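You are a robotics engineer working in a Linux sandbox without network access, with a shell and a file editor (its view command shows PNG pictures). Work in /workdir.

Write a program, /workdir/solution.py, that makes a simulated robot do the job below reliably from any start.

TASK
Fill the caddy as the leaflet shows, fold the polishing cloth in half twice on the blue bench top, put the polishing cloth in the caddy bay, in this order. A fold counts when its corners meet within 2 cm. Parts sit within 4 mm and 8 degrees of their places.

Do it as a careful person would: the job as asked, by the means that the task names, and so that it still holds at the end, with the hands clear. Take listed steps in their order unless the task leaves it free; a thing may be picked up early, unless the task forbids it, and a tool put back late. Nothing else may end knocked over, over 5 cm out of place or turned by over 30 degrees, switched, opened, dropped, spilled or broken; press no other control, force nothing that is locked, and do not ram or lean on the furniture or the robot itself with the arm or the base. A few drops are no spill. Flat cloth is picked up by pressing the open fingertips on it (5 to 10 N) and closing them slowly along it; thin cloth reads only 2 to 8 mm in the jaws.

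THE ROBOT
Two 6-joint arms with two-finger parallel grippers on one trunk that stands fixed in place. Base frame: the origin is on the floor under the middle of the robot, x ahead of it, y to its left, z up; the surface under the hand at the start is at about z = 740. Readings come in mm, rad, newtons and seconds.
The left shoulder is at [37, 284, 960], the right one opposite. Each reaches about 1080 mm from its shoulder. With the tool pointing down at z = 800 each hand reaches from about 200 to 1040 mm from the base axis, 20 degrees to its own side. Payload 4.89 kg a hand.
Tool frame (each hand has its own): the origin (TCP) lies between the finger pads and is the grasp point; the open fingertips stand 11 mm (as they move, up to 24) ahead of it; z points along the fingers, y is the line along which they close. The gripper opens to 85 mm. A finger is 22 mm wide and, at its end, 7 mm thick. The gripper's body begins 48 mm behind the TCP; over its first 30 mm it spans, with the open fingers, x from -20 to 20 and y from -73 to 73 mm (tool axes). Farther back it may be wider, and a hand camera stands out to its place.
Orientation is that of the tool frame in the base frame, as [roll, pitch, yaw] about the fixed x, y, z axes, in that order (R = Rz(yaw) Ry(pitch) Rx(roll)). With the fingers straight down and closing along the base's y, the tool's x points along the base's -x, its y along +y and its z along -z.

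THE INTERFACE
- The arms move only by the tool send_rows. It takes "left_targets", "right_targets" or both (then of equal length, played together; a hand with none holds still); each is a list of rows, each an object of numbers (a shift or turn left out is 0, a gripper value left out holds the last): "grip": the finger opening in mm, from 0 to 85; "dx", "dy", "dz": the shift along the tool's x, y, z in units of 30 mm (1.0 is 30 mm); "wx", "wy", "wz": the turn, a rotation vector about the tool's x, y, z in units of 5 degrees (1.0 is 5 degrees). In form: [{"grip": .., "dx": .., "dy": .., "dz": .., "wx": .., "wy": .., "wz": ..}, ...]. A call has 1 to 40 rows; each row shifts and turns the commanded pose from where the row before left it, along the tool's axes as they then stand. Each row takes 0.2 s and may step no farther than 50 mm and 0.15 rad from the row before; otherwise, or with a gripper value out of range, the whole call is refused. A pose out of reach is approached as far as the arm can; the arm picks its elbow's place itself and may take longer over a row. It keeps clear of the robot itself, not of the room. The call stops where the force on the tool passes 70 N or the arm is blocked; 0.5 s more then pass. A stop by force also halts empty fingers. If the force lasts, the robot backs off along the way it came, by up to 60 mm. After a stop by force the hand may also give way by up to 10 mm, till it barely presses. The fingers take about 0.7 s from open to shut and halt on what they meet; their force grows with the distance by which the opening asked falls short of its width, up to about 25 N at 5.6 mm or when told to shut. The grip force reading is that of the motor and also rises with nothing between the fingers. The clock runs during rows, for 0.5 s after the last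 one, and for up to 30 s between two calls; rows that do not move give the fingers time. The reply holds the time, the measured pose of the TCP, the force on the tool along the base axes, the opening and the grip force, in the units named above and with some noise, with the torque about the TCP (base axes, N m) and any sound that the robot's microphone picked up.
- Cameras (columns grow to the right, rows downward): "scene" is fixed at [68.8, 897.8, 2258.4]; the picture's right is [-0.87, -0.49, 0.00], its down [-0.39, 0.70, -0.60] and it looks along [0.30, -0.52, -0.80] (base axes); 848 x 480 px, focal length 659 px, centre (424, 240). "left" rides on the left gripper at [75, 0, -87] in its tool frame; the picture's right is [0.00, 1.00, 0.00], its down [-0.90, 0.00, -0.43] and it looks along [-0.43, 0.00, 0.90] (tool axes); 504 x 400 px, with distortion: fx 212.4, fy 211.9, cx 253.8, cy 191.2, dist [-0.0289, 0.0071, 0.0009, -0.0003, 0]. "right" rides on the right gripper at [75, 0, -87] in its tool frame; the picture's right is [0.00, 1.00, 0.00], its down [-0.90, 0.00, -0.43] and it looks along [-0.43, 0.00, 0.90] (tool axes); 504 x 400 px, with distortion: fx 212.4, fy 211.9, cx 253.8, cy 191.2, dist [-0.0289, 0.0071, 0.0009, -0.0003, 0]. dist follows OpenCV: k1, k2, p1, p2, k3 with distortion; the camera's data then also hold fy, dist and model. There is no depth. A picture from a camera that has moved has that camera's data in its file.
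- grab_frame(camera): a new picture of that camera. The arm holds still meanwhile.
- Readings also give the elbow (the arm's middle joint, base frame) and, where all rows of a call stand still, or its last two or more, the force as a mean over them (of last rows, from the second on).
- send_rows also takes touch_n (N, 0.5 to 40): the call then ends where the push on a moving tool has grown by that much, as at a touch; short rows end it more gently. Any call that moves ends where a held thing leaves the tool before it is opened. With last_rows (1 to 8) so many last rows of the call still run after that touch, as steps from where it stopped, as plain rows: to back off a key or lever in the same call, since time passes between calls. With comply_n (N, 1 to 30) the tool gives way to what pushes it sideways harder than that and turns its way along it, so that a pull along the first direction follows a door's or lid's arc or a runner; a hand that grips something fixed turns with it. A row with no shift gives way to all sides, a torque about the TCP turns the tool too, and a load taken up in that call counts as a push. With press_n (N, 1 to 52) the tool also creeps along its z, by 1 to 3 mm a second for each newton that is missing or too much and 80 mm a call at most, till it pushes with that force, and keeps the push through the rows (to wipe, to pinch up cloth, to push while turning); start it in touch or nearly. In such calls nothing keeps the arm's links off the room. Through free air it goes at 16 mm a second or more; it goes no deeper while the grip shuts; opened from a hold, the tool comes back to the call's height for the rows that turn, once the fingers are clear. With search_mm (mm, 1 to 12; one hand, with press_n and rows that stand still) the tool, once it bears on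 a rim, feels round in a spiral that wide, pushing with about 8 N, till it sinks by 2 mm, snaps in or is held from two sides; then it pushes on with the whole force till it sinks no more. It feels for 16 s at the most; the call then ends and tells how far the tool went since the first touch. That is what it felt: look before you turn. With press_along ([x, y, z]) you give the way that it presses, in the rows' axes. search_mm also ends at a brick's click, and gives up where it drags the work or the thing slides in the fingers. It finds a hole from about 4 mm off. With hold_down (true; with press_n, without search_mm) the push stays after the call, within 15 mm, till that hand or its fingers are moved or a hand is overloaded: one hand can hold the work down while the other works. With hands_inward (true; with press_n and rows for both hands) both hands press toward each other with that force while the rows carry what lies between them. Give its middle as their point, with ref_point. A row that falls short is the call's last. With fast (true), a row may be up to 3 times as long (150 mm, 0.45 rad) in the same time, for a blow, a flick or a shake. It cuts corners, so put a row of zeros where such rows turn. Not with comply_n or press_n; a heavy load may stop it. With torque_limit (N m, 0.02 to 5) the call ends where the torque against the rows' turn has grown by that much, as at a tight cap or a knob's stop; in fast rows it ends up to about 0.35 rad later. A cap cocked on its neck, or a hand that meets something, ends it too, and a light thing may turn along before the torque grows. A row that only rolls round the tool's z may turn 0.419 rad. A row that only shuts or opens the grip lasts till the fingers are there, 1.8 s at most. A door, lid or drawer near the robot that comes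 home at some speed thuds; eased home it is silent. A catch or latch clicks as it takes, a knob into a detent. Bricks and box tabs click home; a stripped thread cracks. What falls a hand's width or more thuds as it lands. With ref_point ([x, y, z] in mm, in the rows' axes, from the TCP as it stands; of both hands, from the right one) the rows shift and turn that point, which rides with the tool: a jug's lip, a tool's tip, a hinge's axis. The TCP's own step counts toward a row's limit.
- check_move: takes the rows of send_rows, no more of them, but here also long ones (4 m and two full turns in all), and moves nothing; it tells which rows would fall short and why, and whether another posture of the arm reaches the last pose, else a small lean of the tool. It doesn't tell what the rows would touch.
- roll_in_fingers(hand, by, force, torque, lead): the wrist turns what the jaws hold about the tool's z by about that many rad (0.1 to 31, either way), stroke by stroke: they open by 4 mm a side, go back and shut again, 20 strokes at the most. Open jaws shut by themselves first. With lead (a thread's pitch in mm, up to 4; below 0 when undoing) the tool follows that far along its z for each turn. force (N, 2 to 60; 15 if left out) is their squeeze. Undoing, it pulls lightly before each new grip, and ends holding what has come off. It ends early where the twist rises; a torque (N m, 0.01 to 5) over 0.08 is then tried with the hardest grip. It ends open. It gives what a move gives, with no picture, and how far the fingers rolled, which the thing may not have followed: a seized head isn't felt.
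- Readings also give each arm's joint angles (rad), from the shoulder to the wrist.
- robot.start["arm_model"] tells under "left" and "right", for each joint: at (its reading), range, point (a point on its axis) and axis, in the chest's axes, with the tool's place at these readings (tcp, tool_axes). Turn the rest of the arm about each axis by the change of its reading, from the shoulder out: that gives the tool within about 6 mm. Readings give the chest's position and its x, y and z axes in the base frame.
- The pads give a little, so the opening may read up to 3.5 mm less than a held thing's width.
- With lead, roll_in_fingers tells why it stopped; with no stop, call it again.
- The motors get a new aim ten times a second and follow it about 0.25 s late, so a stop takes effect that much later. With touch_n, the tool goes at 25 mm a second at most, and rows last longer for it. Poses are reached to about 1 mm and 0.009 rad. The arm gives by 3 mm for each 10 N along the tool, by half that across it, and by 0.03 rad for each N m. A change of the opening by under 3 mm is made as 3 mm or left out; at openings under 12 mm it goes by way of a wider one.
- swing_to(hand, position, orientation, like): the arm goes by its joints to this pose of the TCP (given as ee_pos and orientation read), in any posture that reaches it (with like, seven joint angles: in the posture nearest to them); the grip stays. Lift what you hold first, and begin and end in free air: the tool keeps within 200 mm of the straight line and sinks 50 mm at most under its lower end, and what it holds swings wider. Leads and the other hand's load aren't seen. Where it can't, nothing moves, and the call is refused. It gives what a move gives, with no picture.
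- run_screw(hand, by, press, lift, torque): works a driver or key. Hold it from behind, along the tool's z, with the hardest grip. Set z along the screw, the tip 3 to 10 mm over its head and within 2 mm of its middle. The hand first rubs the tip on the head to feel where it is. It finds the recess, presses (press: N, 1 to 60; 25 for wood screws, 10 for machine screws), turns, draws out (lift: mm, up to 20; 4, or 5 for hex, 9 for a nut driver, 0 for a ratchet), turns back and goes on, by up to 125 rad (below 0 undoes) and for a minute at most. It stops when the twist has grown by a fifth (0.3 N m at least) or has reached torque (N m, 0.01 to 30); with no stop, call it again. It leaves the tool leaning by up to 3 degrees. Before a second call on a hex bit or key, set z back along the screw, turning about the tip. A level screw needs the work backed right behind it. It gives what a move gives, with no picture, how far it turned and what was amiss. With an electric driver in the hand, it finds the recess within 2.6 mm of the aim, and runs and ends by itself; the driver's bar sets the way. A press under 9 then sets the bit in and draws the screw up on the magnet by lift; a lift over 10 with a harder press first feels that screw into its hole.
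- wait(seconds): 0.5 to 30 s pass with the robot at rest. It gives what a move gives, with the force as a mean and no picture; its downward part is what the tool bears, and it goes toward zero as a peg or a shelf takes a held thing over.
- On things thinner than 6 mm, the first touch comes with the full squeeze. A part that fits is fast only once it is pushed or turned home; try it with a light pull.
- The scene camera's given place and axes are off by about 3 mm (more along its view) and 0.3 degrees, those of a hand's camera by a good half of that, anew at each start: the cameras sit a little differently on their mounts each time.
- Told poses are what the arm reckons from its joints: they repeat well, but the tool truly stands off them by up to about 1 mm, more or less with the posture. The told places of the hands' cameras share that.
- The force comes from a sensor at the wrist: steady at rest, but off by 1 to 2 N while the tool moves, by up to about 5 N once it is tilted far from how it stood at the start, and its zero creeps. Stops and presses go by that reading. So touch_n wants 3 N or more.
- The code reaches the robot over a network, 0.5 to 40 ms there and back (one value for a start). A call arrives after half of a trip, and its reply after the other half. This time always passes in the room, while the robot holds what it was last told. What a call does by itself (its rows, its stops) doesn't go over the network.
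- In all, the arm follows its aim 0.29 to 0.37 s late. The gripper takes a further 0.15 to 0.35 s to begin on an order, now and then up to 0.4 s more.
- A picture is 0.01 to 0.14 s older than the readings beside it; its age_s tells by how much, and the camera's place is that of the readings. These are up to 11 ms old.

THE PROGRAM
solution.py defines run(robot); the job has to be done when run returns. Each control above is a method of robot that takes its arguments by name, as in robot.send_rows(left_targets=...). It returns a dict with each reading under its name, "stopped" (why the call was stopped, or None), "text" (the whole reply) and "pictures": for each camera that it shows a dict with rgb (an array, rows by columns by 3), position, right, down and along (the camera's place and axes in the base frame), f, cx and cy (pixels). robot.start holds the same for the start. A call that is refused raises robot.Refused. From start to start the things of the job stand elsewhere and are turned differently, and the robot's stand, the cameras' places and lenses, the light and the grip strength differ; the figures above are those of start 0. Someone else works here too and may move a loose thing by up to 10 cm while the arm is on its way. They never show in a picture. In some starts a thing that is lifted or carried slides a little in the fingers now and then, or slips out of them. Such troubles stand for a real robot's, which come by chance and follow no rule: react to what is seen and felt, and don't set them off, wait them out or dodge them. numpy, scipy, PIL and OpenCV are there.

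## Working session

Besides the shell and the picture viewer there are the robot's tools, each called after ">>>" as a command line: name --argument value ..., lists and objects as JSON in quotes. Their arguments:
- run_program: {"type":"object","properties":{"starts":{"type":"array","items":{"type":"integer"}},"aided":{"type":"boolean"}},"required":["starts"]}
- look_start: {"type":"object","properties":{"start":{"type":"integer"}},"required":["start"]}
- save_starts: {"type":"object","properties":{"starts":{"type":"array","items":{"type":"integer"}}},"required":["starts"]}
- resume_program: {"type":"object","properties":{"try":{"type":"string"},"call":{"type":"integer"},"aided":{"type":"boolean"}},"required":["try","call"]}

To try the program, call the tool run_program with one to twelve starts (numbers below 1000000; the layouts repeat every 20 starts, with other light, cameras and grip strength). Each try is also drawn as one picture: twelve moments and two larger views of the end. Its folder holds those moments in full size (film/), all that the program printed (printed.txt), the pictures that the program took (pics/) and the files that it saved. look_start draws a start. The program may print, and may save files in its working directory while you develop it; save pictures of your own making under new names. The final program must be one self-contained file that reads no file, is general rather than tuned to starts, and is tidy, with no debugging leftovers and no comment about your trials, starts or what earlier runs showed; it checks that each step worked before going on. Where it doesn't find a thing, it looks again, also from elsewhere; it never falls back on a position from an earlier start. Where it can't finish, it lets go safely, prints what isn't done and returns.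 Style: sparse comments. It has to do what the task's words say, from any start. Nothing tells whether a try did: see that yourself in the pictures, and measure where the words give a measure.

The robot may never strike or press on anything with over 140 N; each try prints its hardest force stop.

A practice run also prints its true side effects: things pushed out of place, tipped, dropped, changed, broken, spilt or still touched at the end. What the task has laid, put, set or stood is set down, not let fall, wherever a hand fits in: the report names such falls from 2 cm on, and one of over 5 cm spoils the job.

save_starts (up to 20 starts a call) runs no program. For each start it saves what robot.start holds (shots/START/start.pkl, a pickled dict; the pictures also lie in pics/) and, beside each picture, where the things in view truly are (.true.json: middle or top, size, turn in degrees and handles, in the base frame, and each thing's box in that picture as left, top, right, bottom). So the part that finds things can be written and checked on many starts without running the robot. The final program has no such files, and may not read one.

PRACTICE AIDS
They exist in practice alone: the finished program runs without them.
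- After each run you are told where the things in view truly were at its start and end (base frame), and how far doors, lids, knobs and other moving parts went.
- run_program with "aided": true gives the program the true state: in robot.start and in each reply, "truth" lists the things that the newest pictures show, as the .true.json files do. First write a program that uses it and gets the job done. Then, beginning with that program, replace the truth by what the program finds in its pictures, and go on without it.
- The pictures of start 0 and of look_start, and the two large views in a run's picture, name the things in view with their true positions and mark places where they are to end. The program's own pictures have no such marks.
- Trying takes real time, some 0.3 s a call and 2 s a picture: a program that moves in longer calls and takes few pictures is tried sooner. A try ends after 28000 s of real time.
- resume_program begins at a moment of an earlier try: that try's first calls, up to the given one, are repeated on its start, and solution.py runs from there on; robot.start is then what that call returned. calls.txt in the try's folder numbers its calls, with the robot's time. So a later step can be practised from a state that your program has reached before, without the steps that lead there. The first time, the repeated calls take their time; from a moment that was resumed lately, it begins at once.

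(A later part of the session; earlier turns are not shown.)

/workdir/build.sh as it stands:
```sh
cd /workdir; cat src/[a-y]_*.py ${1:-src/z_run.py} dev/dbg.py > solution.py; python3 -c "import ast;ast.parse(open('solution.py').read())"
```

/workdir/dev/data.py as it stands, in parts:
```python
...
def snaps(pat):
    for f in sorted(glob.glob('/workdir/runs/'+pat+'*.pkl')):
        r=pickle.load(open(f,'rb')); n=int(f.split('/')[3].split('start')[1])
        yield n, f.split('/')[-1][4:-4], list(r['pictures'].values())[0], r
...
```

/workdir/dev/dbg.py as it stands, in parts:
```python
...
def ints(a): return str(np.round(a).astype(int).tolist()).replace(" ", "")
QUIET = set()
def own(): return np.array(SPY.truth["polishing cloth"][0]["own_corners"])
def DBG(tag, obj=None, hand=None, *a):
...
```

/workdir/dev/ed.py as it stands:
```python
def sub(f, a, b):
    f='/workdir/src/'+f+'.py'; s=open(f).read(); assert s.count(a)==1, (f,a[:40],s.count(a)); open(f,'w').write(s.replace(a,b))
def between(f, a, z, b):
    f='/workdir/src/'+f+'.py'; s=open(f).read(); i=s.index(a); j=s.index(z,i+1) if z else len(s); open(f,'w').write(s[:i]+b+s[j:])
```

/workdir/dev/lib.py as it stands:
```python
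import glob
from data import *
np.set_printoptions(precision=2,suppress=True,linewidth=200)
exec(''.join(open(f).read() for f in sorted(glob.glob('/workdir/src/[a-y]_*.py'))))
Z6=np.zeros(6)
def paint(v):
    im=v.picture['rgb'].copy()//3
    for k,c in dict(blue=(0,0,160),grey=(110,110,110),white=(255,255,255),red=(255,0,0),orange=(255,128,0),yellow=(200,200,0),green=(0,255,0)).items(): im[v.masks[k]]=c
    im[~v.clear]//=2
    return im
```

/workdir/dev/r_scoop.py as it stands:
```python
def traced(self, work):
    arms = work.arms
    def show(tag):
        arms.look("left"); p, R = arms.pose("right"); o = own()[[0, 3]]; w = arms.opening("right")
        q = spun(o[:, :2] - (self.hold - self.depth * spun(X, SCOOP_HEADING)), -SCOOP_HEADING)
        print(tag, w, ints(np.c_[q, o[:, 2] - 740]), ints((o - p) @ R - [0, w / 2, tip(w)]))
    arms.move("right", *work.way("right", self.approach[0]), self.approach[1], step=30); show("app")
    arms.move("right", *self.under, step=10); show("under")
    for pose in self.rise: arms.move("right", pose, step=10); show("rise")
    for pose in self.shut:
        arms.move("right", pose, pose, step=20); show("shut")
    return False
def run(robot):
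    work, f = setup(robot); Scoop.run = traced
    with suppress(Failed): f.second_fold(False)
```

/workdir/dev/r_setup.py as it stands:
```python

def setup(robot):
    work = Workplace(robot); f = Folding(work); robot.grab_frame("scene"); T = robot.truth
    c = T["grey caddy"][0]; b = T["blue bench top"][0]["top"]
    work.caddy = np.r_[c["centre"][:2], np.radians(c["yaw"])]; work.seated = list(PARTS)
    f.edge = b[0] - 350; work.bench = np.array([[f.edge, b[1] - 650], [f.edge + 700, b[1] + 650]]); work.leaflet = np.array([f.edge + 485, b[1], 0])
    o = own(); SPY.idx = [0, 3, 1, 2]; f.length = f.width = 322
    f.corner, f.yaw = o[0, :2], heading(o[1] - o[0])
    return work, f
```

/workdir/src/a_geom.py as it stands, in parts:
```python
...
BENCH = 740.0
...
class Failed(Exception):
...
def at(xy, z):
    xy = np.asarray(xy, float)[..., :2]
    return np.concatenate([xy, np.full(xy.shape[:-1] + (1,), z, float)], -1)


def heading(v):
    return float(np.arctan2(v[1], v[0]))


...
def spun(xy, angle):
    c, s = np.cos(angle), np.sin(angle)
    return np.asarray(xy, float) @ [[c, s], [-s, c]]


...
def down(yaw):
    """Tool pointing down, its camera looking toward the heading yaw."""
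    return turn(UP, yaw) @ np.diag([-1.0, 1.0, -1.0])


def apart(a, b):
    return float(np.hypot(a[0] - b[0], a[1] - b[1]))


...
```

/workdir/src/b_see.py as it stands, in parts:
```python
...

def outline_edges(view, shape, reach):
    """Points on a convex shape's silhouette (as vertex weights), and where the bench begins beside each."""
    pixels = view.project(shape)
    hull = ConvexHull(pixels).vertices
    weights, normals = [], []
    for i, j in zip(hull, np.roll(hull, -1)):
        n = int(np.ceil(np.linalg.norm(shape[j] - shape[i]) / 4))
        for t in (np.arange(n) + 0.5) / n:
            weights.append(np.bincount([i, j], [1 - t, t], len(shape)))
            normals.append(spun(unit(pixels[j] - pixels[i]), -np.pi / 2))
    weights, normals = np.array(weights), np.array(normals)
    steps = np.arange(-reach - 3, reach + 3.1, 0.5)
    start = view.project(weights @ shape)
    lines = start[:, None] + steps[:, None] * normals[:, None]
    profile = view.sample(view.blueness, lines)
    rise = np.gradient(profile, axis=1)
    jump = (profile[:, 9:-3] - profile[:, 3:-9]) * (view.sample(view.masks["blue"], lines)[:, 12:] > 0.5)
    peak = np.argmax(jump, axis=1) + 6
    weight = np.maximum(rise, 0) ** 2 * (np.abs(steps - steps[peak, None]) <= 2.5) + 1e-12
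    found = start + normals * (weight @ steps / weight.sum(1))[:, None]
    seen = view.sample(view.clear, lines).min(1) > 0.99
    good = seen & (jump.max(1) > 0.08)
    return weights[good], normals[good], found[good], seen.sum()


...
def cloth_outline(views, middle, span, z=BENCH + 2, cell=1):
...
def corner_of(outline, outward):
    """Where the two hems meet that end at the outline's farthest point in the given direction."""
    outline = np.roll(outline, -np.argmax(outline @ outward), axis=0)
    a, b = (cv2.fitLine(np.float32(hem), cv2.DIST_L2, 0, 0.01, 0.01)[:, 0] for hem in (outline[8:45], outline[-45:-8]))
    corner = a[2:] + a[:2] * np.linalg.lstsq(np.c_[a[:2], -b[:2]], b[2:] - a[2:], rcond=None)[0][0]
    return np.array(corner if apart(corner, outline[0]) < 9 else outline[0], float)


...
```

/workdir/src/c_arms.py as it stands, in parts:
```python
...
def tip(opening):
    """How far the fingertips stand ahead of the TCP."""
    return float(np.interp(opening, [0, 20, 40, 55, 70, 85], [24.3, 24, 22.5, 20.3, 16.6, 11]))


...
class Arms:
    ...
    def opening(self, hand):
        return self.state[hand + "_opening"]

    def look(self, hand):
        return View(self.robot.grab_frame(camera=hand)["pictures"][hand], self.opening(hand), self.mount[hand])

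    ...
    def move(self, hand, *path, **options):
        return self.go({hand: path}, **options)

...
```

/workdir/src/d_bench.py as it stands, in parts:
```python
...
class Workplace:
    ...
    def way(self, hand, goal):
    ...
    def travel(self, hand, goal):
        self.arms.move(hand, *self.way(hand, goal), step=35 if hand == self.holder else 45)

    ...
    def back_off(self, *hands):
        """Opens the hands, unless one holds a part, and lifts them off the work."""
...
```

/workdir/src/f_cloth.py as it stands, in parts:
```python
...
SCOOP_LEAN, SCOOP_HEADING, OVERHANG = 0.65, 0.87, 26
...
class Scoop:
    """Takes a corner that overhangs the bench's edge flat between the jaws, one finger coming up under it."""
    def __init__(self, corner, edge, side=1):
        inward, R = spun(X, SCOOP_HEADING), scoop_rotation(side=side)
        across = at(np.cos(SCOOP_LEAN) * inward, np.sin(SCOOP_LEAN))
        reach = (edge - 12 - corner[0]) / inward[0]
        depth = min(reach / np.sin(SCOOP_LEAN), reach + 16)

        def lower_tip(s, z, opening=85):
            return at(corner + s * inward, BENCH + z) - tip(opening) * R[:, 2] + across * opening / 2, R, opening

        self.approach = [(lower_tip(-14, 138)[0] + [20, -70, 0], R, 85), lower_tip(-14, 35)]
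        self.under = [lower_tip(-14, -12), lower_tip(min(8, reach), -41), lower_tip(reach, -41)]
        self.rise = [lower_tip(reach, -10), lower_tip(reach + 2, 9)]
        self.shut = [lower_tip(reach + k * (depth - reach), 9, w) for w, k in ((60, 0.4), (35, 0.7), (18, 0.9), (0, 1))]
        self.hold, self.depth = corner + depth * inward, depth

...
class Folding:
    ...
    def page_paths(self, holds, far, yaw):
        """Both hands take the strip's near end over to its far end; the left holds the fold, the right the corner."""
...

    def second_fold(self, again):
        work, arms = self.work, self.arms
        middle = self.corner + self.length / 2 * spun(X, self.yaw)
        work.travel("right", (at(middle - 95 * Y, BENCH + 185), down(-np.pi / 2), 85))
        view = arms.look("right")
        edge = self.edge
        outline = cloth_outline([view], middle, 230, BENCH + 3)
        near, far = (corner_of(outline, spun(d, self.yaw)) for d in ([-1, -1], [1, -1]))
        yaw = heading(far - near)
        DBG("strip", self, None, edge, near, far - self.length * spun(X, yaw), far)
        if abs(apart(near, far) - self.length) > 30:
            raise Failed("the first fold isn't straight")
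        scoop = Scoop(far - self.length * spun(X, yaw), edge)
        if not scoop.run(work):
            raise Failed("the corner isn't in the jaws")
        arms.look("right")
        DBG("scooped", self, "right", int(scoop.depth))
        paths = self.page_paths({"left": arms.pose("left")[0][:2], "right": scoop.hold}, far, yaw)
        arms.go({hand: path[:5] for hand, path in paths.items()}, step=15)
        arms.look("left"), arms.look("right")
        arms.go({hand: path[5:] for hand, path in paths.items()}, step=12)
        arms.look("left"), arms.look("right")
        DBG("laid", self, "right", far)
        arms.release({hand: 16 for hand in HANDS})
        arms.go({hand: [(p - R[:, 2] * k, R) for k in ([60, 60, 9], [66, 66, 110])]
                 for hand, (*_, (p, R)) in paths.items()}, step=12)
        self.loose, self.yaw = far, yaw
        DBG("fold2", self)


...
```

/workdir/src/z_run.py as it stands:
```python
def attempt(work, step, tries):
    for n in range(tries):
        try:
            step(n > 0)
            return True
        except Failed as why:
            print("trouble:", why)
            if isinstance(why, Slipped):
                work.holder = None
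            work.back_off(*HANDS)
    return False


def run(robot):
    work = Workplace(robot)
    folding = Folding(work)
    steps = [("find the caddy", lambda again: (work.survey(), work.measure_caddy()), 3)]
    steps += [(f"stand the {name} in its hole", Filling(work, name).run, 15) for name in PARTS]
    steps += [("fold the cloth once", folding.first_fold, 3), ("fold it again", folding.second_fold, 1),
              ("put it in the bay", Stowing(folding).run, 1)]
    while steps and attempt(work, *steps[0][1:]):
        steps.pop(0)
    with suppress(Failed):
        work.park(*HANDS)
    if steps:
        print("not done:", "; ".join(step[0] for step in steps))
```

```bash
cd /workdir; cat dev/snaps.py; ls runs/032_start39/*.pkl; python3 dev/snaps.py 4 380 '032_start39/snap*left'
```

```text
import sys,glob,cv2,numpy as np,os,pickle
# snaps.py cols width run/pattern ...
cols=int(sys.argv[1]); W=int(sys.argv[2]); fs=[]
for p in sys.argv[3:]: fs+=sorted(glob.glob('/workdir/runs/'+p+'*.pkl'))
ims=[]
for f in fs:
    r=pickle.load(open(f,'rb')); r=list(r['pictures'].values())[0] if 'pictures' in r else r
    im=np.ascontiguousarray(r['rgb'][:,:,::-1])
    if os.environ.get('CROP'): x0,y0,x1,y1=map(int,os.environ['CROP'].split(',')); im=im[y0:y1,x0:x1]
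    s=W/im.shape[1]; im=cv2.resize(im,(W,int(im.shape[0]*s)),interpolation=cv2.INTER_AREA if s<1 else cv2.INTER_CUBIC)
    cv2.putText(im,f.split('/')[3].split('start')[1]+':'+os.path.basename(f)[4:-4],(4,14),0,0.5,(0,0,255),1); ims.append(im)
H=max(i.shape[0] for i in ims); ims=[np.vstack([i,np.zeros((H-i.shape[0],W,3),np.uint8)]) for i in ims]
while len(ims)%cols: ims.append(ims[0]*0)
cv2.imwrite('/workdir/v/s.png',np.vstack([np.hstack(ims[i:i+cols]) for i in range(0,len(ims),cols)])); print(len(fs))
runs/032_start39/snap001_scene.pkl
runs/032_start39/snap003_right.pkl
runs/032_start39/snap006_left.pkl
runs/032_start39/snap008_left.pkl
runs/032_start39/snap010_left.pkl
runs/032_start39/snap012_left.pkl
runs/032_start39/snap014_left.pkl
runs/032_start39/snap016_left.pkl
runs/032_start39/snap018_left.pkl
runs/032_start39/snap020_left.pkl
8
```

View /workdir/v/s.png

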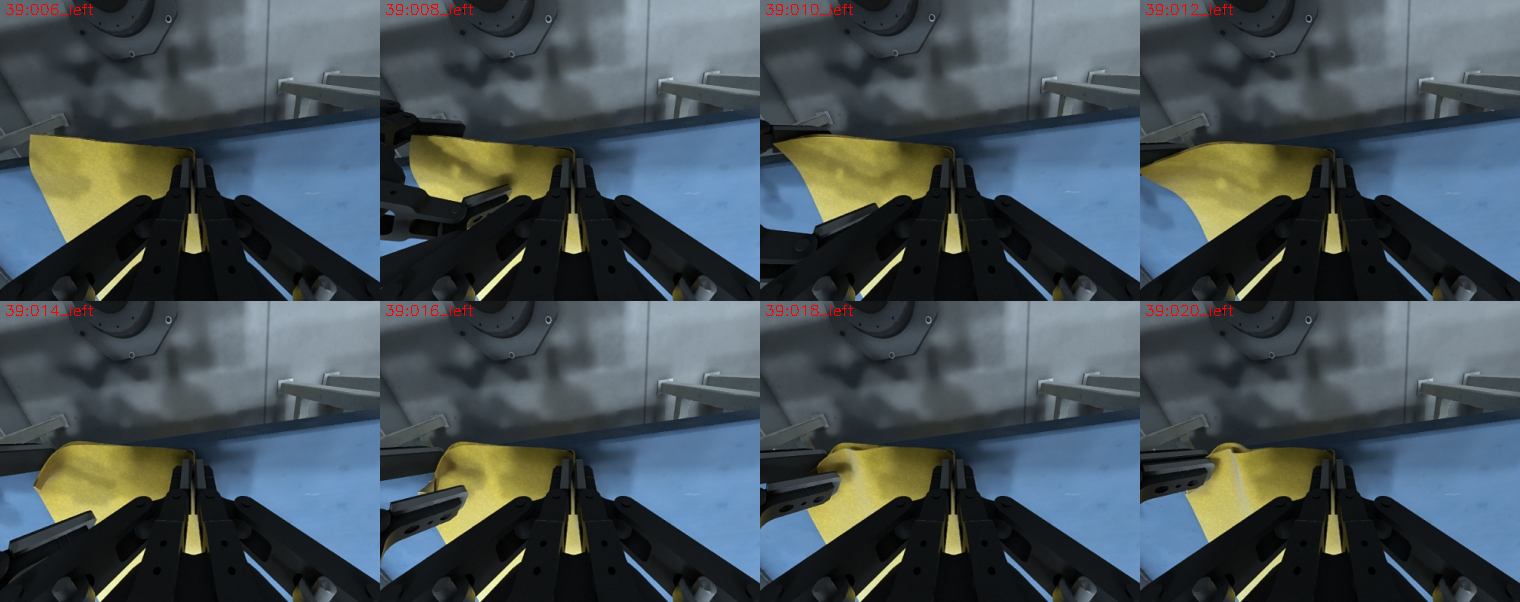

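```bash
cd /workdir; python3 - <<'EOF'
exec(open('dev/ed.py').read())
sub('f_cloth','''        depth = min(reach / np.sin(SCOOP_LEAN), reach + 16)
''','')
between('f_cloth','        self.rise = [','    def outline','''        self.rise = [lower_tip(reach, -10), lower_tip(reach, 7)]
        self.shut = [lower_tip(reach, 7, w) for w in (60, 35, 18, 0)]
        self.hold, self.depth = corner + reach * inward, reach

''')
EOF
cat > dev/r_scoop2.py <<'EOF'
def run(robot):
    work, f = setup(robot); f.second_fold(False)
EOF
cat dev/r_setup.py dev/r_scoop.py | sed 's/return False/return True/' > /tmp/alt.py; sh build.sh /tmp/alt.py
```

```text
(no output)
```

>>> resume_program --try "031_start39" --call 116 --aided true

```text
start 39: the program ran to its end; ended at 329 s after 29 calls; force stops 0; side effects: none; picture: runs/033_start39/film.png
truly, at the start (base frame, mm): grey caddy middle [564.0, -167.0, 755.0], turned -99.0 degrees; polish bottle middle [844.0, -149.0, 789.0], turned -124.0 degrees; felt dauber middle [785.0, 316.0, 772.0], turned -121.0 degrees; felt dauber middle [568.0, 418.0, 772.0], turned 7.0 degrees; hole gauge middle [760.0, -97.0, 771.0], turned -125.0 degrees; polishing cloth middle [566.0, 143.0, 741.0], its own corners [[446.0, 333.0, 741.0], [379.0, 22.0, 741.0], [686.0, -42.0, 741.0], [754.0, 263.0, 742.0]], 99% lying open; blue bench top top [720.0, 100.0, 740.0], turned 90.0 degrees; caddy bay top [532.0, -162.0, 744.0], turned 81.0 degrees; leaflet middle [953.0, 109.0, 873.0], turned -91.0 degrees
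truly, at the end (base frame, mm): grey caddy middle [570.0, -160.0, 755.0], turned -99.0 degrees; polish bottle middle [683.0, -99.0, 793.0], turned -133.0 degrees; hole gauge middle [656.0, -259.0, 775.0], turned -45.0 degrees; polishing cloth middle [600.0, 133.0, 744.0], its own corners [[667.0, 47.0, 744.0], [663.0, 43.0, 743.0], [662.0, 47.0, 741.0], [662.0, 60.0, 747.0]], 26% lying open; blue bench top top [720.0, 100.0, 740.0], turned 90.0 degrees; caddy bay top [538.0, -155.0, 744.0], turned 81.0 degrees; leaflet middle [953.0, 109.0, 873.0], turned -91.0 degrees
[3] strip 370.00 [3,-6] [-6,-5] [1,0] 
app 85.1 [[4,-3,-8],[10,0,-11]] [[3,11,46],[0,8,52]]
under 85.1 [[4,-3,-8],[10,0,-11]] [[3,1,-42],[1,-2,-36]]
rise 84.0 [[8,-1,18],[13,2,11]] [[0,-1,-38],[-3,-1,-30]]
rise 85.1 [[18,0,33],[21,4,25]] [[1,-3,-27],[-3,0,-18]]
shut 60.4 [[15,-1,30],[28,2,17]] [[1,-1,-28],[-3,-3,-10]]
shut 35.3 [[15,-1,29],[27,3,17]] [[2,-1,-27],[-3,-3,-10]]
shut 18.2 [[15,-1,30],[26,3,18]] [[2,-2,-28],[-2,-3,-12]]
shut 2.7 [[16,-1,29],[23,3,17]] [[1,-2,-26],[-3,0,-12]]
[21] scooped 30 o2.7 jaw [[1,-1,-25],[-3,1,-11]]
[27] laid far moved [6,-5] o2.3 jaw [[4,0,-25],[-5,1,-11]]
[29] fold2  a[4,-3,1,-1] b[3,15,-2,2] z[4,7,3,1] S 17 top 759.0
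```

```bash
cd /workdir; python3 - <<'EOF'
exec(open('dev/ed.py').read())
between('f_cloth','        self.rise = [','class Folding','''        self.shut = [lower_tip(reach, 7 - 48 * w / 85, w) for w in np.linspace(80, 0, 17)]
        self.hold, self.depth = corner + reach * inward, reach

    def outline(self):
        return [*self.approach, *self.under[1:], self.shut[-1]]

    def run(self, work):
        arms = work.arms
        arms.move("right", *work.way("right", self.approach[0]), self.approach[1], step=30)
        arms.move("right", *self.under, step=10)
        arms.move("right", *self.shut, *[self.shut[-1]] * 3)
        return arms.opening("right") > 1.2


''')
EOF
cat dev/r_setup.py dev/r_scoop2.py > /tmp/alt.py; sh build.sh /tmp/alt.py
```

```text
(no output)
```

>>> resume_program --try "031_start39" --call 116 --aided true

```text
start 39: the program ran to its end; ended at 326 s after 16 calls; force stops 0; side effects: none; picture: runs/034_start39/film.png
truly, at the start (base frame, mm): grey caddy middle [564.0, -167.0, 755.0], turned -99.0 degrees; polish bottle middle [844.0, -149.0, 789.0], turned -124.0 degrees; felt dauber middle [785.0, 316.0, 772.0], turned -121.0 degrees; felt dauber middle [568.0, 418.0, 772.0], turned 7.0 degrees; hole gauge middle [760.0, -97.0, 771.0], turned -125.0 degrees; polishing cloth middle [566.0, 143.0, 741.0], its own corners [[446.0, 333.0, 741.0], [379.0, 22.0, 741.0], [686.0, -42.0, 741.0], [754.0, 263.0, 742.0]], 99% lying open; blue bench top top [720.0, 100.0, 740.0], turned 90.0 degrees; caddy bay top [532.0, -162.0, 744.0], turned 81.0 degrees; leaflet middle [953.0, 109.0, 873.0], turned -91.0 degrees
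truly, at the end (base frame, mm): grey caddy middle [570.0, -160.0, 755.0], turned -99.0 degrees; polish bottle middle [683.0, -99.0, 793.0], turned -133.0 degrees; hole gauge middle [656.0, -259.0, 775.0], turned -45.0 degrees; polishing cloth middle [600.0, 128.0, 744.0], its own corners [[667.0, 42.0, 744.0], [661.0, 43.0, 743.0], [660.0, 47.0, 741.0], [666.0, 45.0, 749.0]], 26% lying open; blue bench top top [720.0, 100.0, 740.0], turned 90.0 degrees; caddy bay top [538.0, -155.0, 744.0], turned 81.0 degrees; leaflet middle [953.0, 109.0, 873.0], turned -91.0 degrees
[3] strip 370.00 [3,-6] [-6,-4] [1,0] 
[8] scooped 31 o5.3 jaw [[4,-1,-36],[0,1,-27]]
[14] laid far moved [3,-5] o2.7 jaw [[9,0,-32],[-2,1,-27]]
[16] fold2  a[7,5,1,-1] b[-2,1,-2,2] z[4,9,3,1] S 10 top 759.0
```

>>> resume_program --try "031_start22" --call 162 --aided true

```text
start 22: the program ran to its end; ended at 437 s after 16 calls; force stops 0; side effects: none; picture: runs/035_start22/film.png
truly, at the start (base frame, mm): grey caddy middle [754.0, -399.0, 755.0], turned 88.0 degrees; polish bottle middle [827.0, -137.0, 789.0], turned 21.0 degrees; felt dauber middle [794.0, 312.0, 772.0], turned 8.0 degrees; felt dauber middle [867.0, 311.0, 772.0], turned 19.0 degrees; hole gauge middle [715.0, -220.0, 771.0], turned -30.0 degrees; polishing cloth middle [750.0, 79.0, 741.0], its own corners [[620.0, 263.0, 741.0], [569.0, -51.0, 741.0], [879.0, -99.0, 741.0], [931.0, 209.0, 742.0]], 99% lying open; blue bench top top [820.0, 50.0, 740.0], turned 90.0 degrees; caddy bay top [786.0, -400.0, 744.0], turned -92.0 degrees
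truly, at the end (base frame, mm): grey caddy middle [757.0, -395.0, 755.0], turned 85.0 degrees; polish bottle middle [651.0, -465.0, 793.0], turned 114.0 degrees; felt dauber middle [656.0, -406.0, 776.0], turned 63.0 degrees; felt dauber middle [661.0, -352.0, 776.0], turned 104.0 degrees; hole gauge middle [665.0, -305.0, 775.0], turned -39.0 degrees; polishing cloth middle [699.0, 5.0, 744.0], its own corners [[759.0, -85.0, 746.0], [756.0, -85.0, 743.0], [757.0, -81.0, 741.0], [754.0, -84.0, 748.0]], 27% lying open; blue bench top top [820.0, 50.0, 740.0], turned 90.0 degrees; leaflet middle [1035.0, 48.0, 873.0], turned -91.0 degrees
[3] strip 470.00 [3,-5] [-7,-2] [-2,0] 
[8] scooped 34 o5.5 jaw [[8,-1,-37],[7,2,-31]]
[14] laid far moved [8,-2] o2.9 jaw [[14,0,-35],[4,0,-30]]
[16] fold2  a[3,-2,0,0] b[-1,-2,-2,2] z[6,8,3,1] S 8 top 756.0
```

```bash
cd /workdir; cd dev; cat > t7.py <<'EOF'
from lib import *
import sys
for d in sorted(glob.glob('/workdir/runs/'+sys.argv[1]+'_start*')):
    last={}
    for n,name,p,r in snaps(d.split('/')[-1]+'/snap'):
        for k,v in r.get('known',{}).items():
            if 'centre' not in v[0]: continue
            for t in v:
                c=np.array(t['centre']); seen=last.setdefault(k,[])
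                dmin=min([apart(c,q) for q in seen],default=0)
                if 12<dmin<125 and int(name[:3])>6 and t.get('tilt',0)<5 and (t.get('foot_top_z',[740])[0]<741.5) and t.get('lies_open',1)>0.9: print(d[14:],name,k,c,round(dmin))
                seen.append(c)
EOF
python3 t7.py '0[23][0189]'
```

```text
029_start22 092_right polish bottle [ 625. -215.  789.] 110
029_start26 101_right hole gauge [ 661. -424.  771.] 119
029_start41 049_right felt dauber [498. 255. 772.] 85
030_start41 040_right felt dauber [498. 254. 772.] 86
031_start22 087_right felt dauber [ 604. -125.  772.] 16
031_start41 040_right felt dauber [497. 255. 772.] 84
```

```bash
cd /workdir; python3 - <<'EOF'
exec(open('dev/ed.py').read())
sub('f_cloth','''        self.shut = [lower_tip(reach, 7 - 48 * w / 85, w) for w in np.linspace(80, 0, 17)]
''','''        # The jaws shut like shears: the upper fingertip stays level while the lower one rises straight up.
        self.shut = [lower_tip(reach, 7 - 48 * w / 85, w) for w in np.linspace(80, 0, 17)]
''')
sub('f_cloth','''            return at(corner + s * inward, BENCH + z) - tip(opening) * R[:, 2] + across * opening / 2, R, opening
''','''            p = at(corner + s * inward, BENCH + z) - tip(opening) * R[:, 2] + across * opening / 2
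            return p, R, opening if opening > 12 else 0
''')
sub('f_cloth','''        arms.move("right", *self.shut, *[self.shut[-1]] * 3)
        return arms.opening("right") > 1.2
''','''        arms.move("right", *self.shut, *[self.shut[-1]] * 5)
        if arms.opening("right") > 1.2:
            return True
        work.back_off("right")
        return False
''')
between('f_cloth','    def second_fold(','        paths = self.page_paths({"left": arms','''    def take_corner(self):
        """Returns the point of the strip that the right hand holds, the strip's far corner and its heading."""
        middle = self.corner + self.length / 2 * spun(X, self.yaw)
        for _ in range(3):
            self.work.travel("right", (at(middle - 95 * Y, BENCH + 185), down(-np.pi / 2), 85))
            outline = cloth_outline([self.arms.look("right")], middle, 230, BENCH + 3)
            near, far = (corner_of(outline, spun(d, self.yaw)) for d in ([-1, -1], [1, -1]))
            yaw = heading(far - near)
            DBG("strip", self, None, self.edge, near, far - self.length * spun(X, yaw), far)
            if abs(apart(near, far) - self.length) > 30:
                raise Failed("the first fold isn't straight")
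            scoop = Scoop(far - self.length * spun(X, yaw), self.edge)
            if scoop.run(self.work):
                DBG("scooped", self, "right", int(scoop.depth))
                return scoop.hold, far, yaw
        raise Failed("the corner isn't in the jaws")

    def second_fold(self, again):
        arms = self.arms
        hold, far, yaw = self.take_corner()
''')
sub('f_cloth','"right": scoop.hold}, far, yaw)','"right": hold}, far, yaw)')
s=open('src/f_cloth.py').read().replace('''        arms.look("left"), arms.look("right")\n''',''); open('src/f_cloth.py','w').write(s)
s=open('dev/dbg.py').read().replace('QUIET = set()','QUIET = {"in", "cloth", "pinch", "strip", "stack", "scooped"}'); open('dev/dbg.py','w').write(s)
EOF
sh build.sh; ls runs/031_start*/snap*right.pkl | awk -F/ '{a[$2]=b[$2]; b[$2]=$2"/"substr($3,1,7)} END{for(k in a) print a[k]}' | xargs python3 dev/snaps.py 3 400
```

```text
6
```

View /workdir/v/s.png

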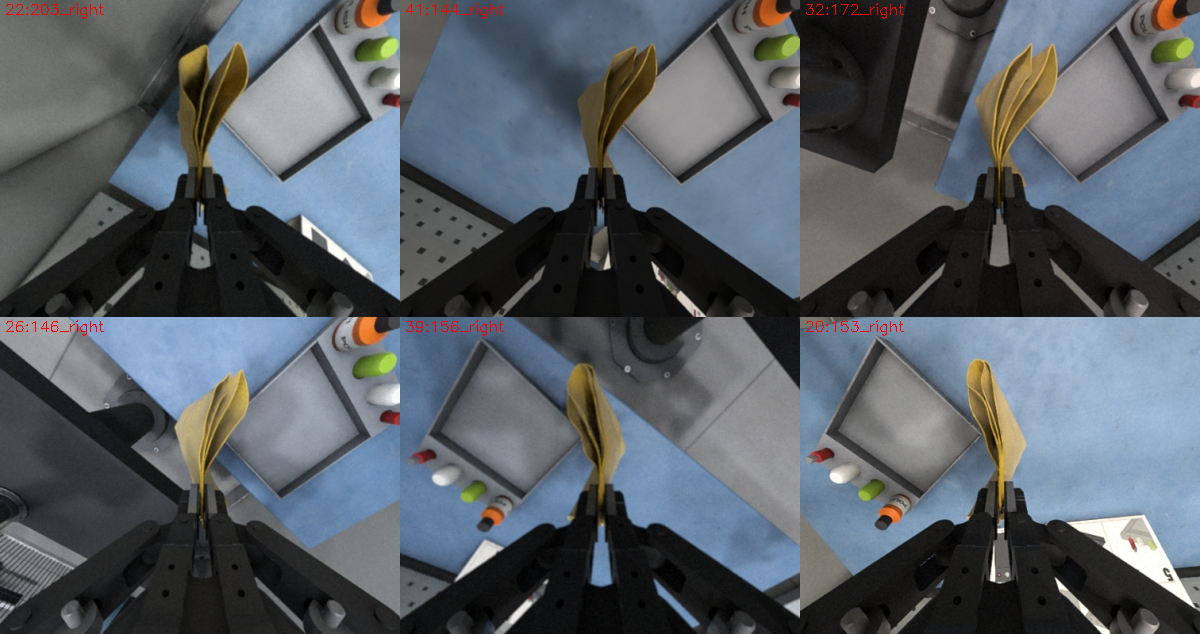

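>>> run_program --starts '[43,44,45,48,49,50,51,54]' --aided true

```text
start 43: the program ran to its end; ended at 386 s after 148 calls; force stops 0; side effects: none; picture: runs/036_start43/film.png
truly, at the start (base frame, mm): grey caddy middle [636.0, -294.0, 755.0], turned 22.0 degrees; polish bottle middle [883.0, -221.0, 789.0], turned -125.0 degrees; felt dauber middle [652.0, 457.0, 772.0], turned 155.0 degrees; felt dauber middle [817.0, 297.0, 772.0], turned -178.0 degrees; hole gauge middle [827.0, -65.0, 771.0], turned -159.0 degrees; polishing cloth middle [628.0, 109.0, 741.0], its own corners [[510.0, 301.0, 741.0], [439.0, -10.0, 741.0], [746.0, -78.0, 741.0], [817.0, 227.0, 742.0]], 99% lying open; blue bench top top [770.0, 50.0, 740.0], turned 90.0 degrees; caddy bay top [649.0, -324.0, 744.0], turned -158.0 degrees
truly, at the end (base frame, mm): grey caddy middle [632.0, -294.0, 755.0], turned 21.0 degrees; polish bottle middle [522.0, -228.0, 793.0], turned -178.0 degrees; felt dauber middle [578.0, -208.0, 776.0], turned -169.0 degrees; felt dauber middle [627.0, -189.0, 776.0], turned -142.0 degrees; hole gauge middle [674.0, -172.0, 775.0], turned -108.0 degrees; polishing cloth middle [646.0, -323.0, 748.0], its own corners [[695.0, -222.0, 745.0], [695.0, -238.0, 747.0], [692.0, -242.0, 745.0], [688.0, -225.0, 750.0]], 27% lying open; blue bench top top [770.0, 50.0, 740.0], turned 90.0 degrees; caddy bay top [644.0, -325.0, 744.0], turned -159.0 degrees
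[113] fold1 [394.5  30. ] -0.15 near [318,-1] far [-315,3] hem [158,-34,-1]
[121] laid far moved [5,1] o2.8 jaw [[1,0,-28],[5,-23,-4]]
[123] fold2  a[9,-6,-8,8] b[-9,-4,0,0] z[1,3,1,5] S 19 top 760.0
[127] stow plan 0.79 0.50 70.00 1 
[138] scooped4 23 o3.6 jaw [[-2,1,-27],[-9,1,-10],[-7,1,-2],[1,-1,-26]]
[147] bay [-84.5 -83.2] [83.9 85.4] a[3,6,3,-3] b[12,-4,-8,8] z[5,7,5,10] S 20 top 762.0

start 44: the program ran to its end; ended at 414 s after 149 calls; force stops 0; side effects: none; picture: runs/036_start44/film.png
truly, at the start (base frame, mm): grey caddy middle [506.0, -253.0, 755.0], turned -87.0 degrees; polish bottle middle [737.0, -53.0, 789.0], turned -177.0 degrees; felt dauber middle [551.0, 349.0, 772.0], turned 117.0 degrees; felt dauber middle [709.0, 519.0, 772.0], turned -135.0 degrees; hole gauge middle [646.0, -95.0, 771.0], turned -159.0 degrees; polishing cloth middle [606.0, 152.0, 741.0], its own corners [[489.0, 344.0, 741.0], [417.0, 34.0, 741.0], [723.0, -34.0, 741.0], [793.0, 269.0, 750.0]], 99% lying open; blue bench top top [670.0, 100.0, 740.0], turned 90.0 degrees; caddy bay top [474.0, -255.0, 744.0], turned 93.0 degrees; leaflet middle [886.0, 207.0, 873.0], turned -91.0 degrees
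truly, at the end (base frame, mm): grey caddy middle [505.0, -243.0, 755.0], turned -88.0 degrees; polish bottle middle [603.0, -161.0, 793.0], turned -160.0 degrees; felt dauber middle [605.0, -218.0, 776.0], turned 31.0 degrees; felt dauber middle [606.0, -272.0, 776.0], turned 138.0 degrees; polishing cloth middle [484.0, -253.0, 748.0], its own corners [[563.0, -329.0, 745.0], [548.0, -327.0, 747.0], [545.0, -326.0, 745.0], [556.0, -329.0, 752.0]], 26% lying open; blue bench top top [670.0, 100.0, 740.0], turned 90.0 degrees; caddy bay top [472.0, -244.0, 744.0], turned 92.0 degrees
[52] follow 0.97 0.00 [1.9 6.6] 
[114] fold1 [295.  30.] -0.15 near [317,-8] far [-315,8] hem [153,-30,-3]
[122] laid far moved [4,3] o3.2 jaw [[2,-1,-36],[4,-26,-7]]
[124] fold2  a[12,-4,-6,6] b[-5,-2,3,-3] z[2,3,1,8] S 20 top 760.0
[128] stow plan 0.79 0.50 70.00 1 
[139] scooped4 25 o5.6 jaw [[-2,1,-37],[-13,0,-21],[-9,1,-15],[-9,-2,-37]]
[148] bay [-79.6 -77.4] [90.5 99.4] a[13,-3,-6,6] b[1,0,1,-1] z[5,7,5,12] S 18 top 764.0

start 45: the program ran to its end; ended at 354 s after 136 calls; force stops 0; side effects: none; picture: runs/036_start45/film.png
truly, at the start (base frame, mm): grey caddy middle [507.0, -255.0, 755.0], turned -118.0 degrees; polish bottle middle [736.0, -309.0, 789.0], turned -70.0 degrees; felt dauber middle [390.0, 270.0, 772.0], turned 126.0 degrees; felt dauber middle [551.0, 357.0, 772.0], turned 50.0 degrees; hole gauge middle [710.0, -168.0, 771.0], turned 57.0 degrees; polishing cloth middle [575.0, 99.0, 741.0], its own corners [[453.0, 288.0, 741.0], [388.0, -23.0, 741.0], [696.0, -85.0, 741.0], [762.0, 221.0, 742.0]], 99% lying open; blue bench top top [670.0, 50.0, 740.0], turned 90.0 degrees; caddy bay top [478.0, -240.0, 744.0], turned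 62.0 degrees; leaflet middle [901.0, -15.0, 873.0], turned -89.0 degrees
truly, at the end (base frame, mm): grey caddy middle [509.0, -247.0, 755.0], turned -119.0 degrees; polish bottle middle [635.0, -227.0, 793.0], turned -84.0 degrees; felt dauber middle [606.0, -278.0, 776.0], turned 128.0 degrees; felt dauber middle [582.0, -325.0, 776.0], turned 117.0 degrees; polishing cloth middle [486.0, -247.0, 748.0], its own corners [[511.0, -352.0, 748.0], [500.0, -342.0, 747.0], [503.0, -338.0, 745.0], [505.0, -354.0, 751.0]], 27% lying open; caddy bay top [481.0, -232.0, 744.0], turned 61.0 degrees
[65] follow 0.93 0.07 [2.3 7.6] 
[102] fold1 [295.  30.] -0.15 near [317,-2] far [-316,2] hem [154,-32,-2]
[110] laid far moved [3,0] o3.1 jaw [[3,-1,-35],[7,-26,-8]]
[112] fold2  a[11,-4,-6,6] b[-2,-2,1,-1] z[3,3,1,7] S 17 top 760.0
[115] no False 
[116] stow plan 0.79 0.50 70.00 -1 
[127] scooped4 19 o4.7 jaw [[2,-1,-34],[13,-2,-20],[9,-2,-10],[10,1,-41]]
[135] bay [-82.9 -74.8] [ 97.  103.2] a[8,-5,-2,2] b[-5,3,8,-8] z[8,7,5,11] S 17 top 763.0

start 48: the program ran to its end; ended at 333 s after 135 calls; force stops 0; side effects: none; picture: runs/036_start48/film.png
truly, at the start (base frame, mm): grey caddy middle [576.0, -443.0, 755.0], turned -69.0 degrees; polish bottle middle [716.0, -252.0, 789.0], turned 86.0 degrees; felt dauber middle [700.0, 315.0, 772.0], turned -60.0 degrees; felt dauber middle [559.0, 281.0, 772.0], turned 124.0 degrees; hole gauge middle [565.0, -236.0, 771.0], turned -13.0 degrees; polishing cloth middle [545.0, 56.0, 741.0], its own corners [[452.0, 261.0, 741.0], [343.0, -38.0, 741.0], [638.0, -144.0, 741.0], [748.0, 149.0, 742.0]], 99% lying open; blue bench top top [670.0, 0.0, 740.0], turned 90.0 degrees; caddy bay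 top [545.0, -454.0, 744.0], turned 111.0 degrees; leaflet middle [898.0, 58.0, 873.0], turned -88.0 degrees
truly, at the end (base frame, mm): grey caddy middle [576.0, -443.0, 755.0], turned -69.0 degrees; polish bottle middle [643.0, -334.0, 793.0], turned 140.0 degrees; felt dauber middle [663.0, -389.0, 776.0], turned -129.0 degrees; felt dauber middle [682.0, -440.0, 776.0], turned 129.0 degrees; hole gauge middle [698.0, -485.0, 775.0], turned -7.0 degrees; polishing cloth middle [556.0, -457.0, 748.0], its own corners [[653.0, -503.0, 748.0], [645.0, -506.0, 746.0], [641.0, -509.0, 745.0], [649.0, -506.0, 752.0]], 26% lying open; blue bench top top [670.0, 0.0, 740.0], turned 90.0 degrees; caddy bay top [545.0, -454.0, 744.0], turned 111.0 degrees
[100] fold1 [294.  30.] -0.15 near [317,-3] far [-315,3] hem [154,-33,-3]
[108] laid far moved [3,0] o3.1 jaw [[3,0,-34],[7,-28,-8]]
[110] fold2  a[8,-4,-4,4] b[-3,-4,-1,1] z[4,3,1,8] S 13 top 759.0
[114] stow plan 0.79 0.50 70.00 1 
[125] scooped4 18 o5.2 jaw [[-5,0,-28],[-13,1,-20],[-9,2,-13],[-9,-1,-30]]
[134] bay [-80.7 -80.7] [86.9 90.3] a[7,0,-4,4] b[6,1,-2,2] z[8,6,5,12] S 14 top 760.0

start 49: the program ran to its end; ended at 254 s after 143 calls; force stops 0; side effects: none; picture: runs/036_start49/film.png
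truly, at the start (base frame, mm): grey caddy middle [482.0, -293.0, 755.0], turned -84.0 degrees; polish bottle middle [691.0, -334.0, 789.0], turned 14.0 degrees; felt dauber middle [458.0, 277.0, 772.0], turned -20.0 degrees; felt dauber middle [711.0, 218.0, 772.0], turned 33.0 degrees; hole gauge middle [719.0, -419.0, 771.0], turned 155.0 degrees; polishing cloth middle [602.0, 13.0, 741.0], its own corners [[479.0, 202.0, 741.0], [417.0, -110.0, 741.0], [724.0, -170.0, 741.0], [790.0, 135.0, 742.0]], 99% lying open; blue bench top top [670.0, -50.0, 740.0], turned 90.0 degrees; caddy bay top [450.0, -296.0, 744.0], turned 96.0 degrees
truly, at the end (base frame, mm): grey caddy middle [482.0, -293.0, 755.0], turned -84.0 degrees; polish bottle middle [576.0, -206.0, 793.0], turned 34.0 degrees; felt dauber middle [581.0, -262.0, 776.0], turned -98.0 degrees; felt dauber middle [585.0, -316.0, 776.0], turned -51.0 degrees; hole gauge middle [350.0, -554.0, 760.0], turned -97.0 degrees; polishing cloth middle [602.0, 13.0, 741.0], its own corners [[479.0, 202.0, 741.0], [417.0, -110.0, 741.0], [724.0, -170.0, 741.0], [790.0, 135.0, 742.0]], 99% lying open; blue bench top top [670.0, -50.0, 740.0], turned 90.0 degrees; caddy bay top [450.0, -296.0, 744.0], turned 96.0 degrees
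ocked (forearm on something outside); the commanded pose is now the measured one
  ! call 123 stopped in row 6 (right hand): the arm was blocked; the commanded pose is now the measured one []
trouble: stopped in row 6 (right hand): the arm was blocked; the commanded pose is now the measured one
  ! call 125 stopped in row 6 (right hand): the arm was blocked (forearm on something outside); the commanded pose is now the measure []
trouble: stopped in row 6 (right hand): the arm was blocked (forearm on something outside); the commanded pose is now the measured one
  ! call 127 stopped in row 6 (right hand): the arm was blocked; the commanded pose is now the measured one []
trouble: stopped in row 6 (right hand): the arm was blocked; the commanded pose is now the measured one
  ! call 129 stopped in row 6 (right hand): the arm was blocked (forearm on something outside); the commanded pose is now the measure []
trouble: stopped in row 6 (right hand): the arm was blocked (forearm on something outside); the commanded pose is now the measured one
  ! call 131 stopped in row 3 (right hand): the arm was blocked; the commanded pose is now the measured one []
trouble: stopped in row 3 (right hand): the arm was blocked; the commanded pose is now the measured one
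  ! call 133 stopped in row 6 (right hand): the arm was blocked (forearm on something outside); the commanded pose is now the measure []
trouble: stopped in row 6 (right hand): the arm was blocked (forearm on something outside); the commanded pose is now the measured one
  ! call 135 stopped in row 7 (right hand): the arm was blocked; the commanded pose is now the measured one []
trouble: stopped in row 7 (right hand): the arm was blocked; the commanded pose is now the measured one
  ! call 137 stopped in row 3 (right hand): the arm was blocked; the commanded pose is now the measured one []
trouble: stopped in row 3 (right hand): the arm was blocked; the commanded pose is now the measured one
  ! call 139 stopped in row 3 (right hand): the arm was blocked; the commanded pose is now the measured one []
trouble: stopped in row 3 (right hand): the arm was blocked; the commanded pose is now the measured one
  ! call 141 stopped in row 6 (right hand): the arm was blocked; the commanded pose is now the measured one []
trouble: stopped in row 6 (right hand): the arm was blocked; the commanded pose is now the measured one
not done: stand the hole gauge in its hole; fold the cloth once; fold it again; put it in the bay

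start 50: the program ran to its end; ended at 397 s after 149 calls; force stops 0; side effects: none; picture: runs/036_start50/film.png
truly, at the start (base frame, mm): grey caddy middle [582.0, -380.0, 755.0], turned -29.0 degrees; polish bottle middle [780.0, -424.0, 789.0], turned -14.0 degrees; felt dauber middle [636.0, 333.0, 772.0], turned 163.0 degrees; felt dauber middle [789.0, 242.0, 772.0], turned -28.0 degrees; hole gauge middle [770.0, -254.0, 771.0], turned -159.0 degrees; polishing cloth middle [587.0, 38.0, 741.0], its own corners [[486.0, 239.0, 741.0], [388.0, -63.0, 741.0], [688.0, -158.0, 741.0], [786.0, 139.0, 742.0]], 99% lying open; blue bench top top [720.0, -50.0, 740.0], turned 90.0 degrees; caddy bay top [566.0, -408.0, 744.0], turned 151.0 degrees; leaflet middle [935.0, -33.0, 873.0], turned -95.0 degrees
truly, at the end (base frame, mm): grey caddy middle [580.0, -367.0, 755.0], turned -30.0 degrees; polish bottle middle [564.0, -241.0, 793.0], turned -104.0 degrees; felt dauber middle [614.0, -270.0, 776.0], turned 135.0 degrees; felt dauber middle [660.0, -297.0, 776.0], turned -60.0 degrees; hole gauge middle [703.0, -322.0, 775.0], turned -113.0 degrees; polishing cloth middle [576.0, -393.0, 748.0], its own corners [[683.0, -366.0, 747.0], [675.0, -377.0, 746.0], [674.0, -381.0, 745.0], [680.0, -366.0, 752.0]], 27% lying open; blue bench top top [720.0, -50.0, 740.0], turned 90.0 degrees; caddy bay top [563.0, -395.0, 744.0], turned 150.0 degrees
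[53] follow 0.96 0.00 [-1.   6.6] 
[114] fold1 [344.  30.] -0.15 near [317,0] far [-315,1] hem [156,-32,-2]
[122] laid far moved [1,1] o3.1 jaw [[4,0,-34],[9,-27,-9]]
[124] fold2  a[9,-4,-6,6] b[-4,-4,0,0] z[3,3,1,8] S 15 top 759.0
[128] stow plan 0.79 0.50 70.00 1 
[139] scooped4 19 o4.9 jaw [[-4,0,-32],[-15,0,-20],[-13,1,-14],[-5,-2,-35]]
[148] bay [-77.3 -78.8] [89.5 90.1] a[5,-2,-2,2] b[8,-4,-8,8] z[7,6,5,12] S 18 top 762.0

start 51: the program ran to its end; ended at 372 s after 148 calls; force stops 0; side effects: none; picture: runs/036_start51/film.png
truly, at the start (base frame, mm): grey caddy middle [559.0, -468.0, 755.0], turned -4.0 degrees; polish bottle middle [749.0, -187.0, 789.0], turned -119.0 degrees; felt dauber middle [636.0, 328.0, 772.0], turned 141.0 degrees; felt dauber middle [672.0, 272.0, 772.0], turned 18.0 degrees; hole gauge middle [571.0, -276.0, 771.0], turned -41.0 degrees; polishing cloth middle [574.0, 20.0, 741.0], its own corners [[467.0, 218.0, 741.0], [379.0, -88.0, 741.0], [681.0, -173.0, 741.0], [770.0, 127.0, 742.0]], 99% lying open; blue bench top top [670.0, -50.0, 740.0], turned 90.0 degrees; caddy bay top [557.0, -500.0, 744.0], turned 176.0 degrees
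truly, at the end (base frame, mm): grey caddy middle [555.0, -465.0, 755.0], turned -4.0 degrees; polish bottle middle [483.0, -359.0, 793.0], turned 177.0 degrees; felt dauber middle [540.0, -363.0, 776.0], turned 137.0 degrees; felt dauber middle [595.0, -366.0, 776.0], turned 14.0 degrees; hole gauge middle [645.0, -369.0, 775.0], turned -105.0 degrees; polishing cloth middle [565.0, -498.0, 748.0], its own corners [[641.0, -416.0, 745.0], [636.0, -434.0, 746.0], [637.0, -436.0, 745.0], [641.0, -419.0, 751.0]], 27% lying open; blue bench top top [670.0, -50.0, 740.0], turned 90.0 degrees; caddy bay top [552.0, -498.0, 744.0], turned 176.0 degrees
[113] fold1 [295.5  30. ] -0.15 near [317,-5] far [-315,7] hem [153,-32,-3]
[121] laid far moved [3,0] o3.2 jaw [[2,-1,-36],[8,-25,-7]]
[123] fold2  a[11,-5,-7,7] b[-6,-1,2,-2] z[1,3,1,8] S 19 top 758.0
[127] stow plan 0.79 0.50 70.00 1 
[138] scooped4 24 o5.2 jaw [[0,2,-34],[-9,2,-16],[-5,2,-9],[-1,-2,-36]]
[147] bay [-74.  -82.6] [98.4 87.7] a[0,-2,-1,1] b[12,-7,-9,9] z[5,6,5,11] S 20 top 763.0

start 54: the program ran to its end; ended at 365 s after 147 calls; force stops 0; side effects: none; picture: runs/036_start54/film.png
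truly, at the start (base frame, mm): grey caddy middle [552.0, -279.0, 755.0], turned 4.0 degrees; polish bottle middle [737.0, -206.0, 789.0], turned 61.0 degrees; felt dauber middle [769.0, 299.0, 772.0], turned 84.0 degrees; felt dauber middle [636.0, 317.0, 772.0], turned 51.0 degrees; hole gauge middle [706.0, -339.0, 771.0], turned 4.0 degrees; polishing cloth middle [575.0, 49.0, 741.0], its own corners [[454.0, 238.0, 741.0], [388.0, -73.0, 741.0], [696.0, -135.0, 741.0], [762.0, 170.0, 742.0]], 99% lying open; blue bench top top [670.0, 0.0, 740.0], turned 90.0 degrees; caddy bay top [555.0, -312.0, 744.0], turned -176.0 degrees
truly, at the end (base frame, mm): grey caddy middle [552.0, -279.0, 755.0], turned 4.0 degrees; polish bottle middle [466.0, -184.0, 793.0], turned -9.0 degrees; felt dauber middle [524.0, -180.0, 776.0], turned 88.0 degrees; felt dauber middle [578.0, -176.0, 776.0], turned 59.0 degrees; hole gauge middle [626.0, -172.0, 775.0], turned 15.0 degrees; polishing cloth middle [568.0, -295.0, 748.0], its own corners [[641.0, -214.0, 748.0], [641.0, -225.0, 747.0], [639.0, -229.0, 745.0], [642.0, -217.0, 752.0]], 26% lying open; blue bench top top [670.0, 0.0, 740.0], turned 90.0 degrees; caddy bay top [555.0, -312.0, 744.0], turned -176.0 degrees
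[112] fold1 [295.  30.] -0.15 near [316,-2] far [-314,4] hem [153,-30,-4]
[120] laid far moved [4,2] o3.5 jaw [[2,-1,-36],[5,-26,-7]]
[122] fold2  a[12,-4,-6,6] b[-2,-2,1,-1] z[2,3,1,9] S 18 top 759.0
[126] stow plan 0.79 0.50 70.00 1 
[137] scooped4 22 o4.5 jaw [[-2,1,-41],[-15,1,-29],[-11,1,-19],[-7,-2,-46]]
[146] bay [-73.9 -72.9] [ 96.2 101.4] a[-1,1,-1,1] b[9,-2,-6,6] z[8,7,5,12] S 15 top 762.0
```

```bash
cd /workdir; head -c 1200 runs/036_start49/printed.txt; cd dev; python3 - <<'EOF'
from lib import *
for n,name,p,r in list(snaps('036_start49/snap'))[-7:]:
    print(name, r['state']['right_joint angles'], r['state']['right_ee_pos'], r['state']['right_orientation'], r['known']['hole gauge'][0]['centre'])
EOF
```

```text
[26] follow 0.80 0.23 [ 0.1 -0.4] 
[48] follow 0.82 0.21 [0.3 0.2] 
[81] follow 0.82 0.21 [0.6 0.2] 
trouble: left the tool @97 r[688,-406,925]
  ! call 115 stopped in row 20 (right hand): the arm was blocked; the commanded pose is now the measured one []
trouble: stopped in row 20 (right hand): the arm was blocked; the commanded pose is now the measured one
  ! call 117 stopped in row 6 (right hand): the arm was blocked; the commanded pose is now the measured one []
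trouble: stopped in row 6 (right hand): the arm was blocked; the commanded pose is now the measured one
  ! call 119 stopped in row 6 (right hand): the arm was blocked; the commanded pose is now the measured one []
trouble: stopped in row 6 (right hand): the arm was blocked; the commanded pose is now the measured one
  ! call 121 stopped in row 6 (right hand): the arm was blocked (forearm on something outside); the commanded pose is now the measure []
trouble: stopped in row 6 (right hand): the arm was blocked (forearm on something outside); the commanded pose is now the measured one
  ! call 123 stopped in row 6 (right hand): the arm was blocked; the commanded pose is now the measured one []
trouble: stopped in row 6 101_right [-0.01, 0.175, 0.0, 1.885, 2.063, 1.567, 0.25] [581.5, -290.4, 952.4] [3.136, 0.002, 2.881] [710.0, -415.0, 750.0]
103_left [0.024, -0.356, 0.0, 1.965, 1.607, 1.578, 0.024] [400.1, -279.2, 1100.8] [-3.135, -0.002, -3.142] [710.0, -415.0, 750.0]
104_right [0.024, -0.356, 0.0, 1.965, 1.607, 1.578, 0.024] [400.1, -279.2, 1100.8] [-3.135, -0.002, -3.142] [710.0, -415.0, 750.0]
106_left [0.009, 0.284, 0.0, 1.353, 1.641, 1.569, 0.009] [670.0, -280.7, 1099.6] [3.14, 0.002, 3.142] [710.0, -415.0, 750.0]
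107_right [0.009, 0.284, 0.0, 1.353, 1.641, 1.569, 0.009] [670.0, -280.7, 1099.6] [3.14, 0.002, 3.142] [710.0, -415.0, 750.0]
110_right [-0.173, 0.642, 0.0, 1.337, 1.977, 1.569, -0.173] [786.5, -410.3, 902.3] [3.14, -0.002, -3.142] [710.0, -415.0, 750.0]
112_right [-0.19, 0.522, 0.0, 1.939, 2.861, 1.597, 0.058] [717.2, -416.7, 839.8] [3.141, 0.4, 2.887] [710.0, -415.0, 750.0]
```

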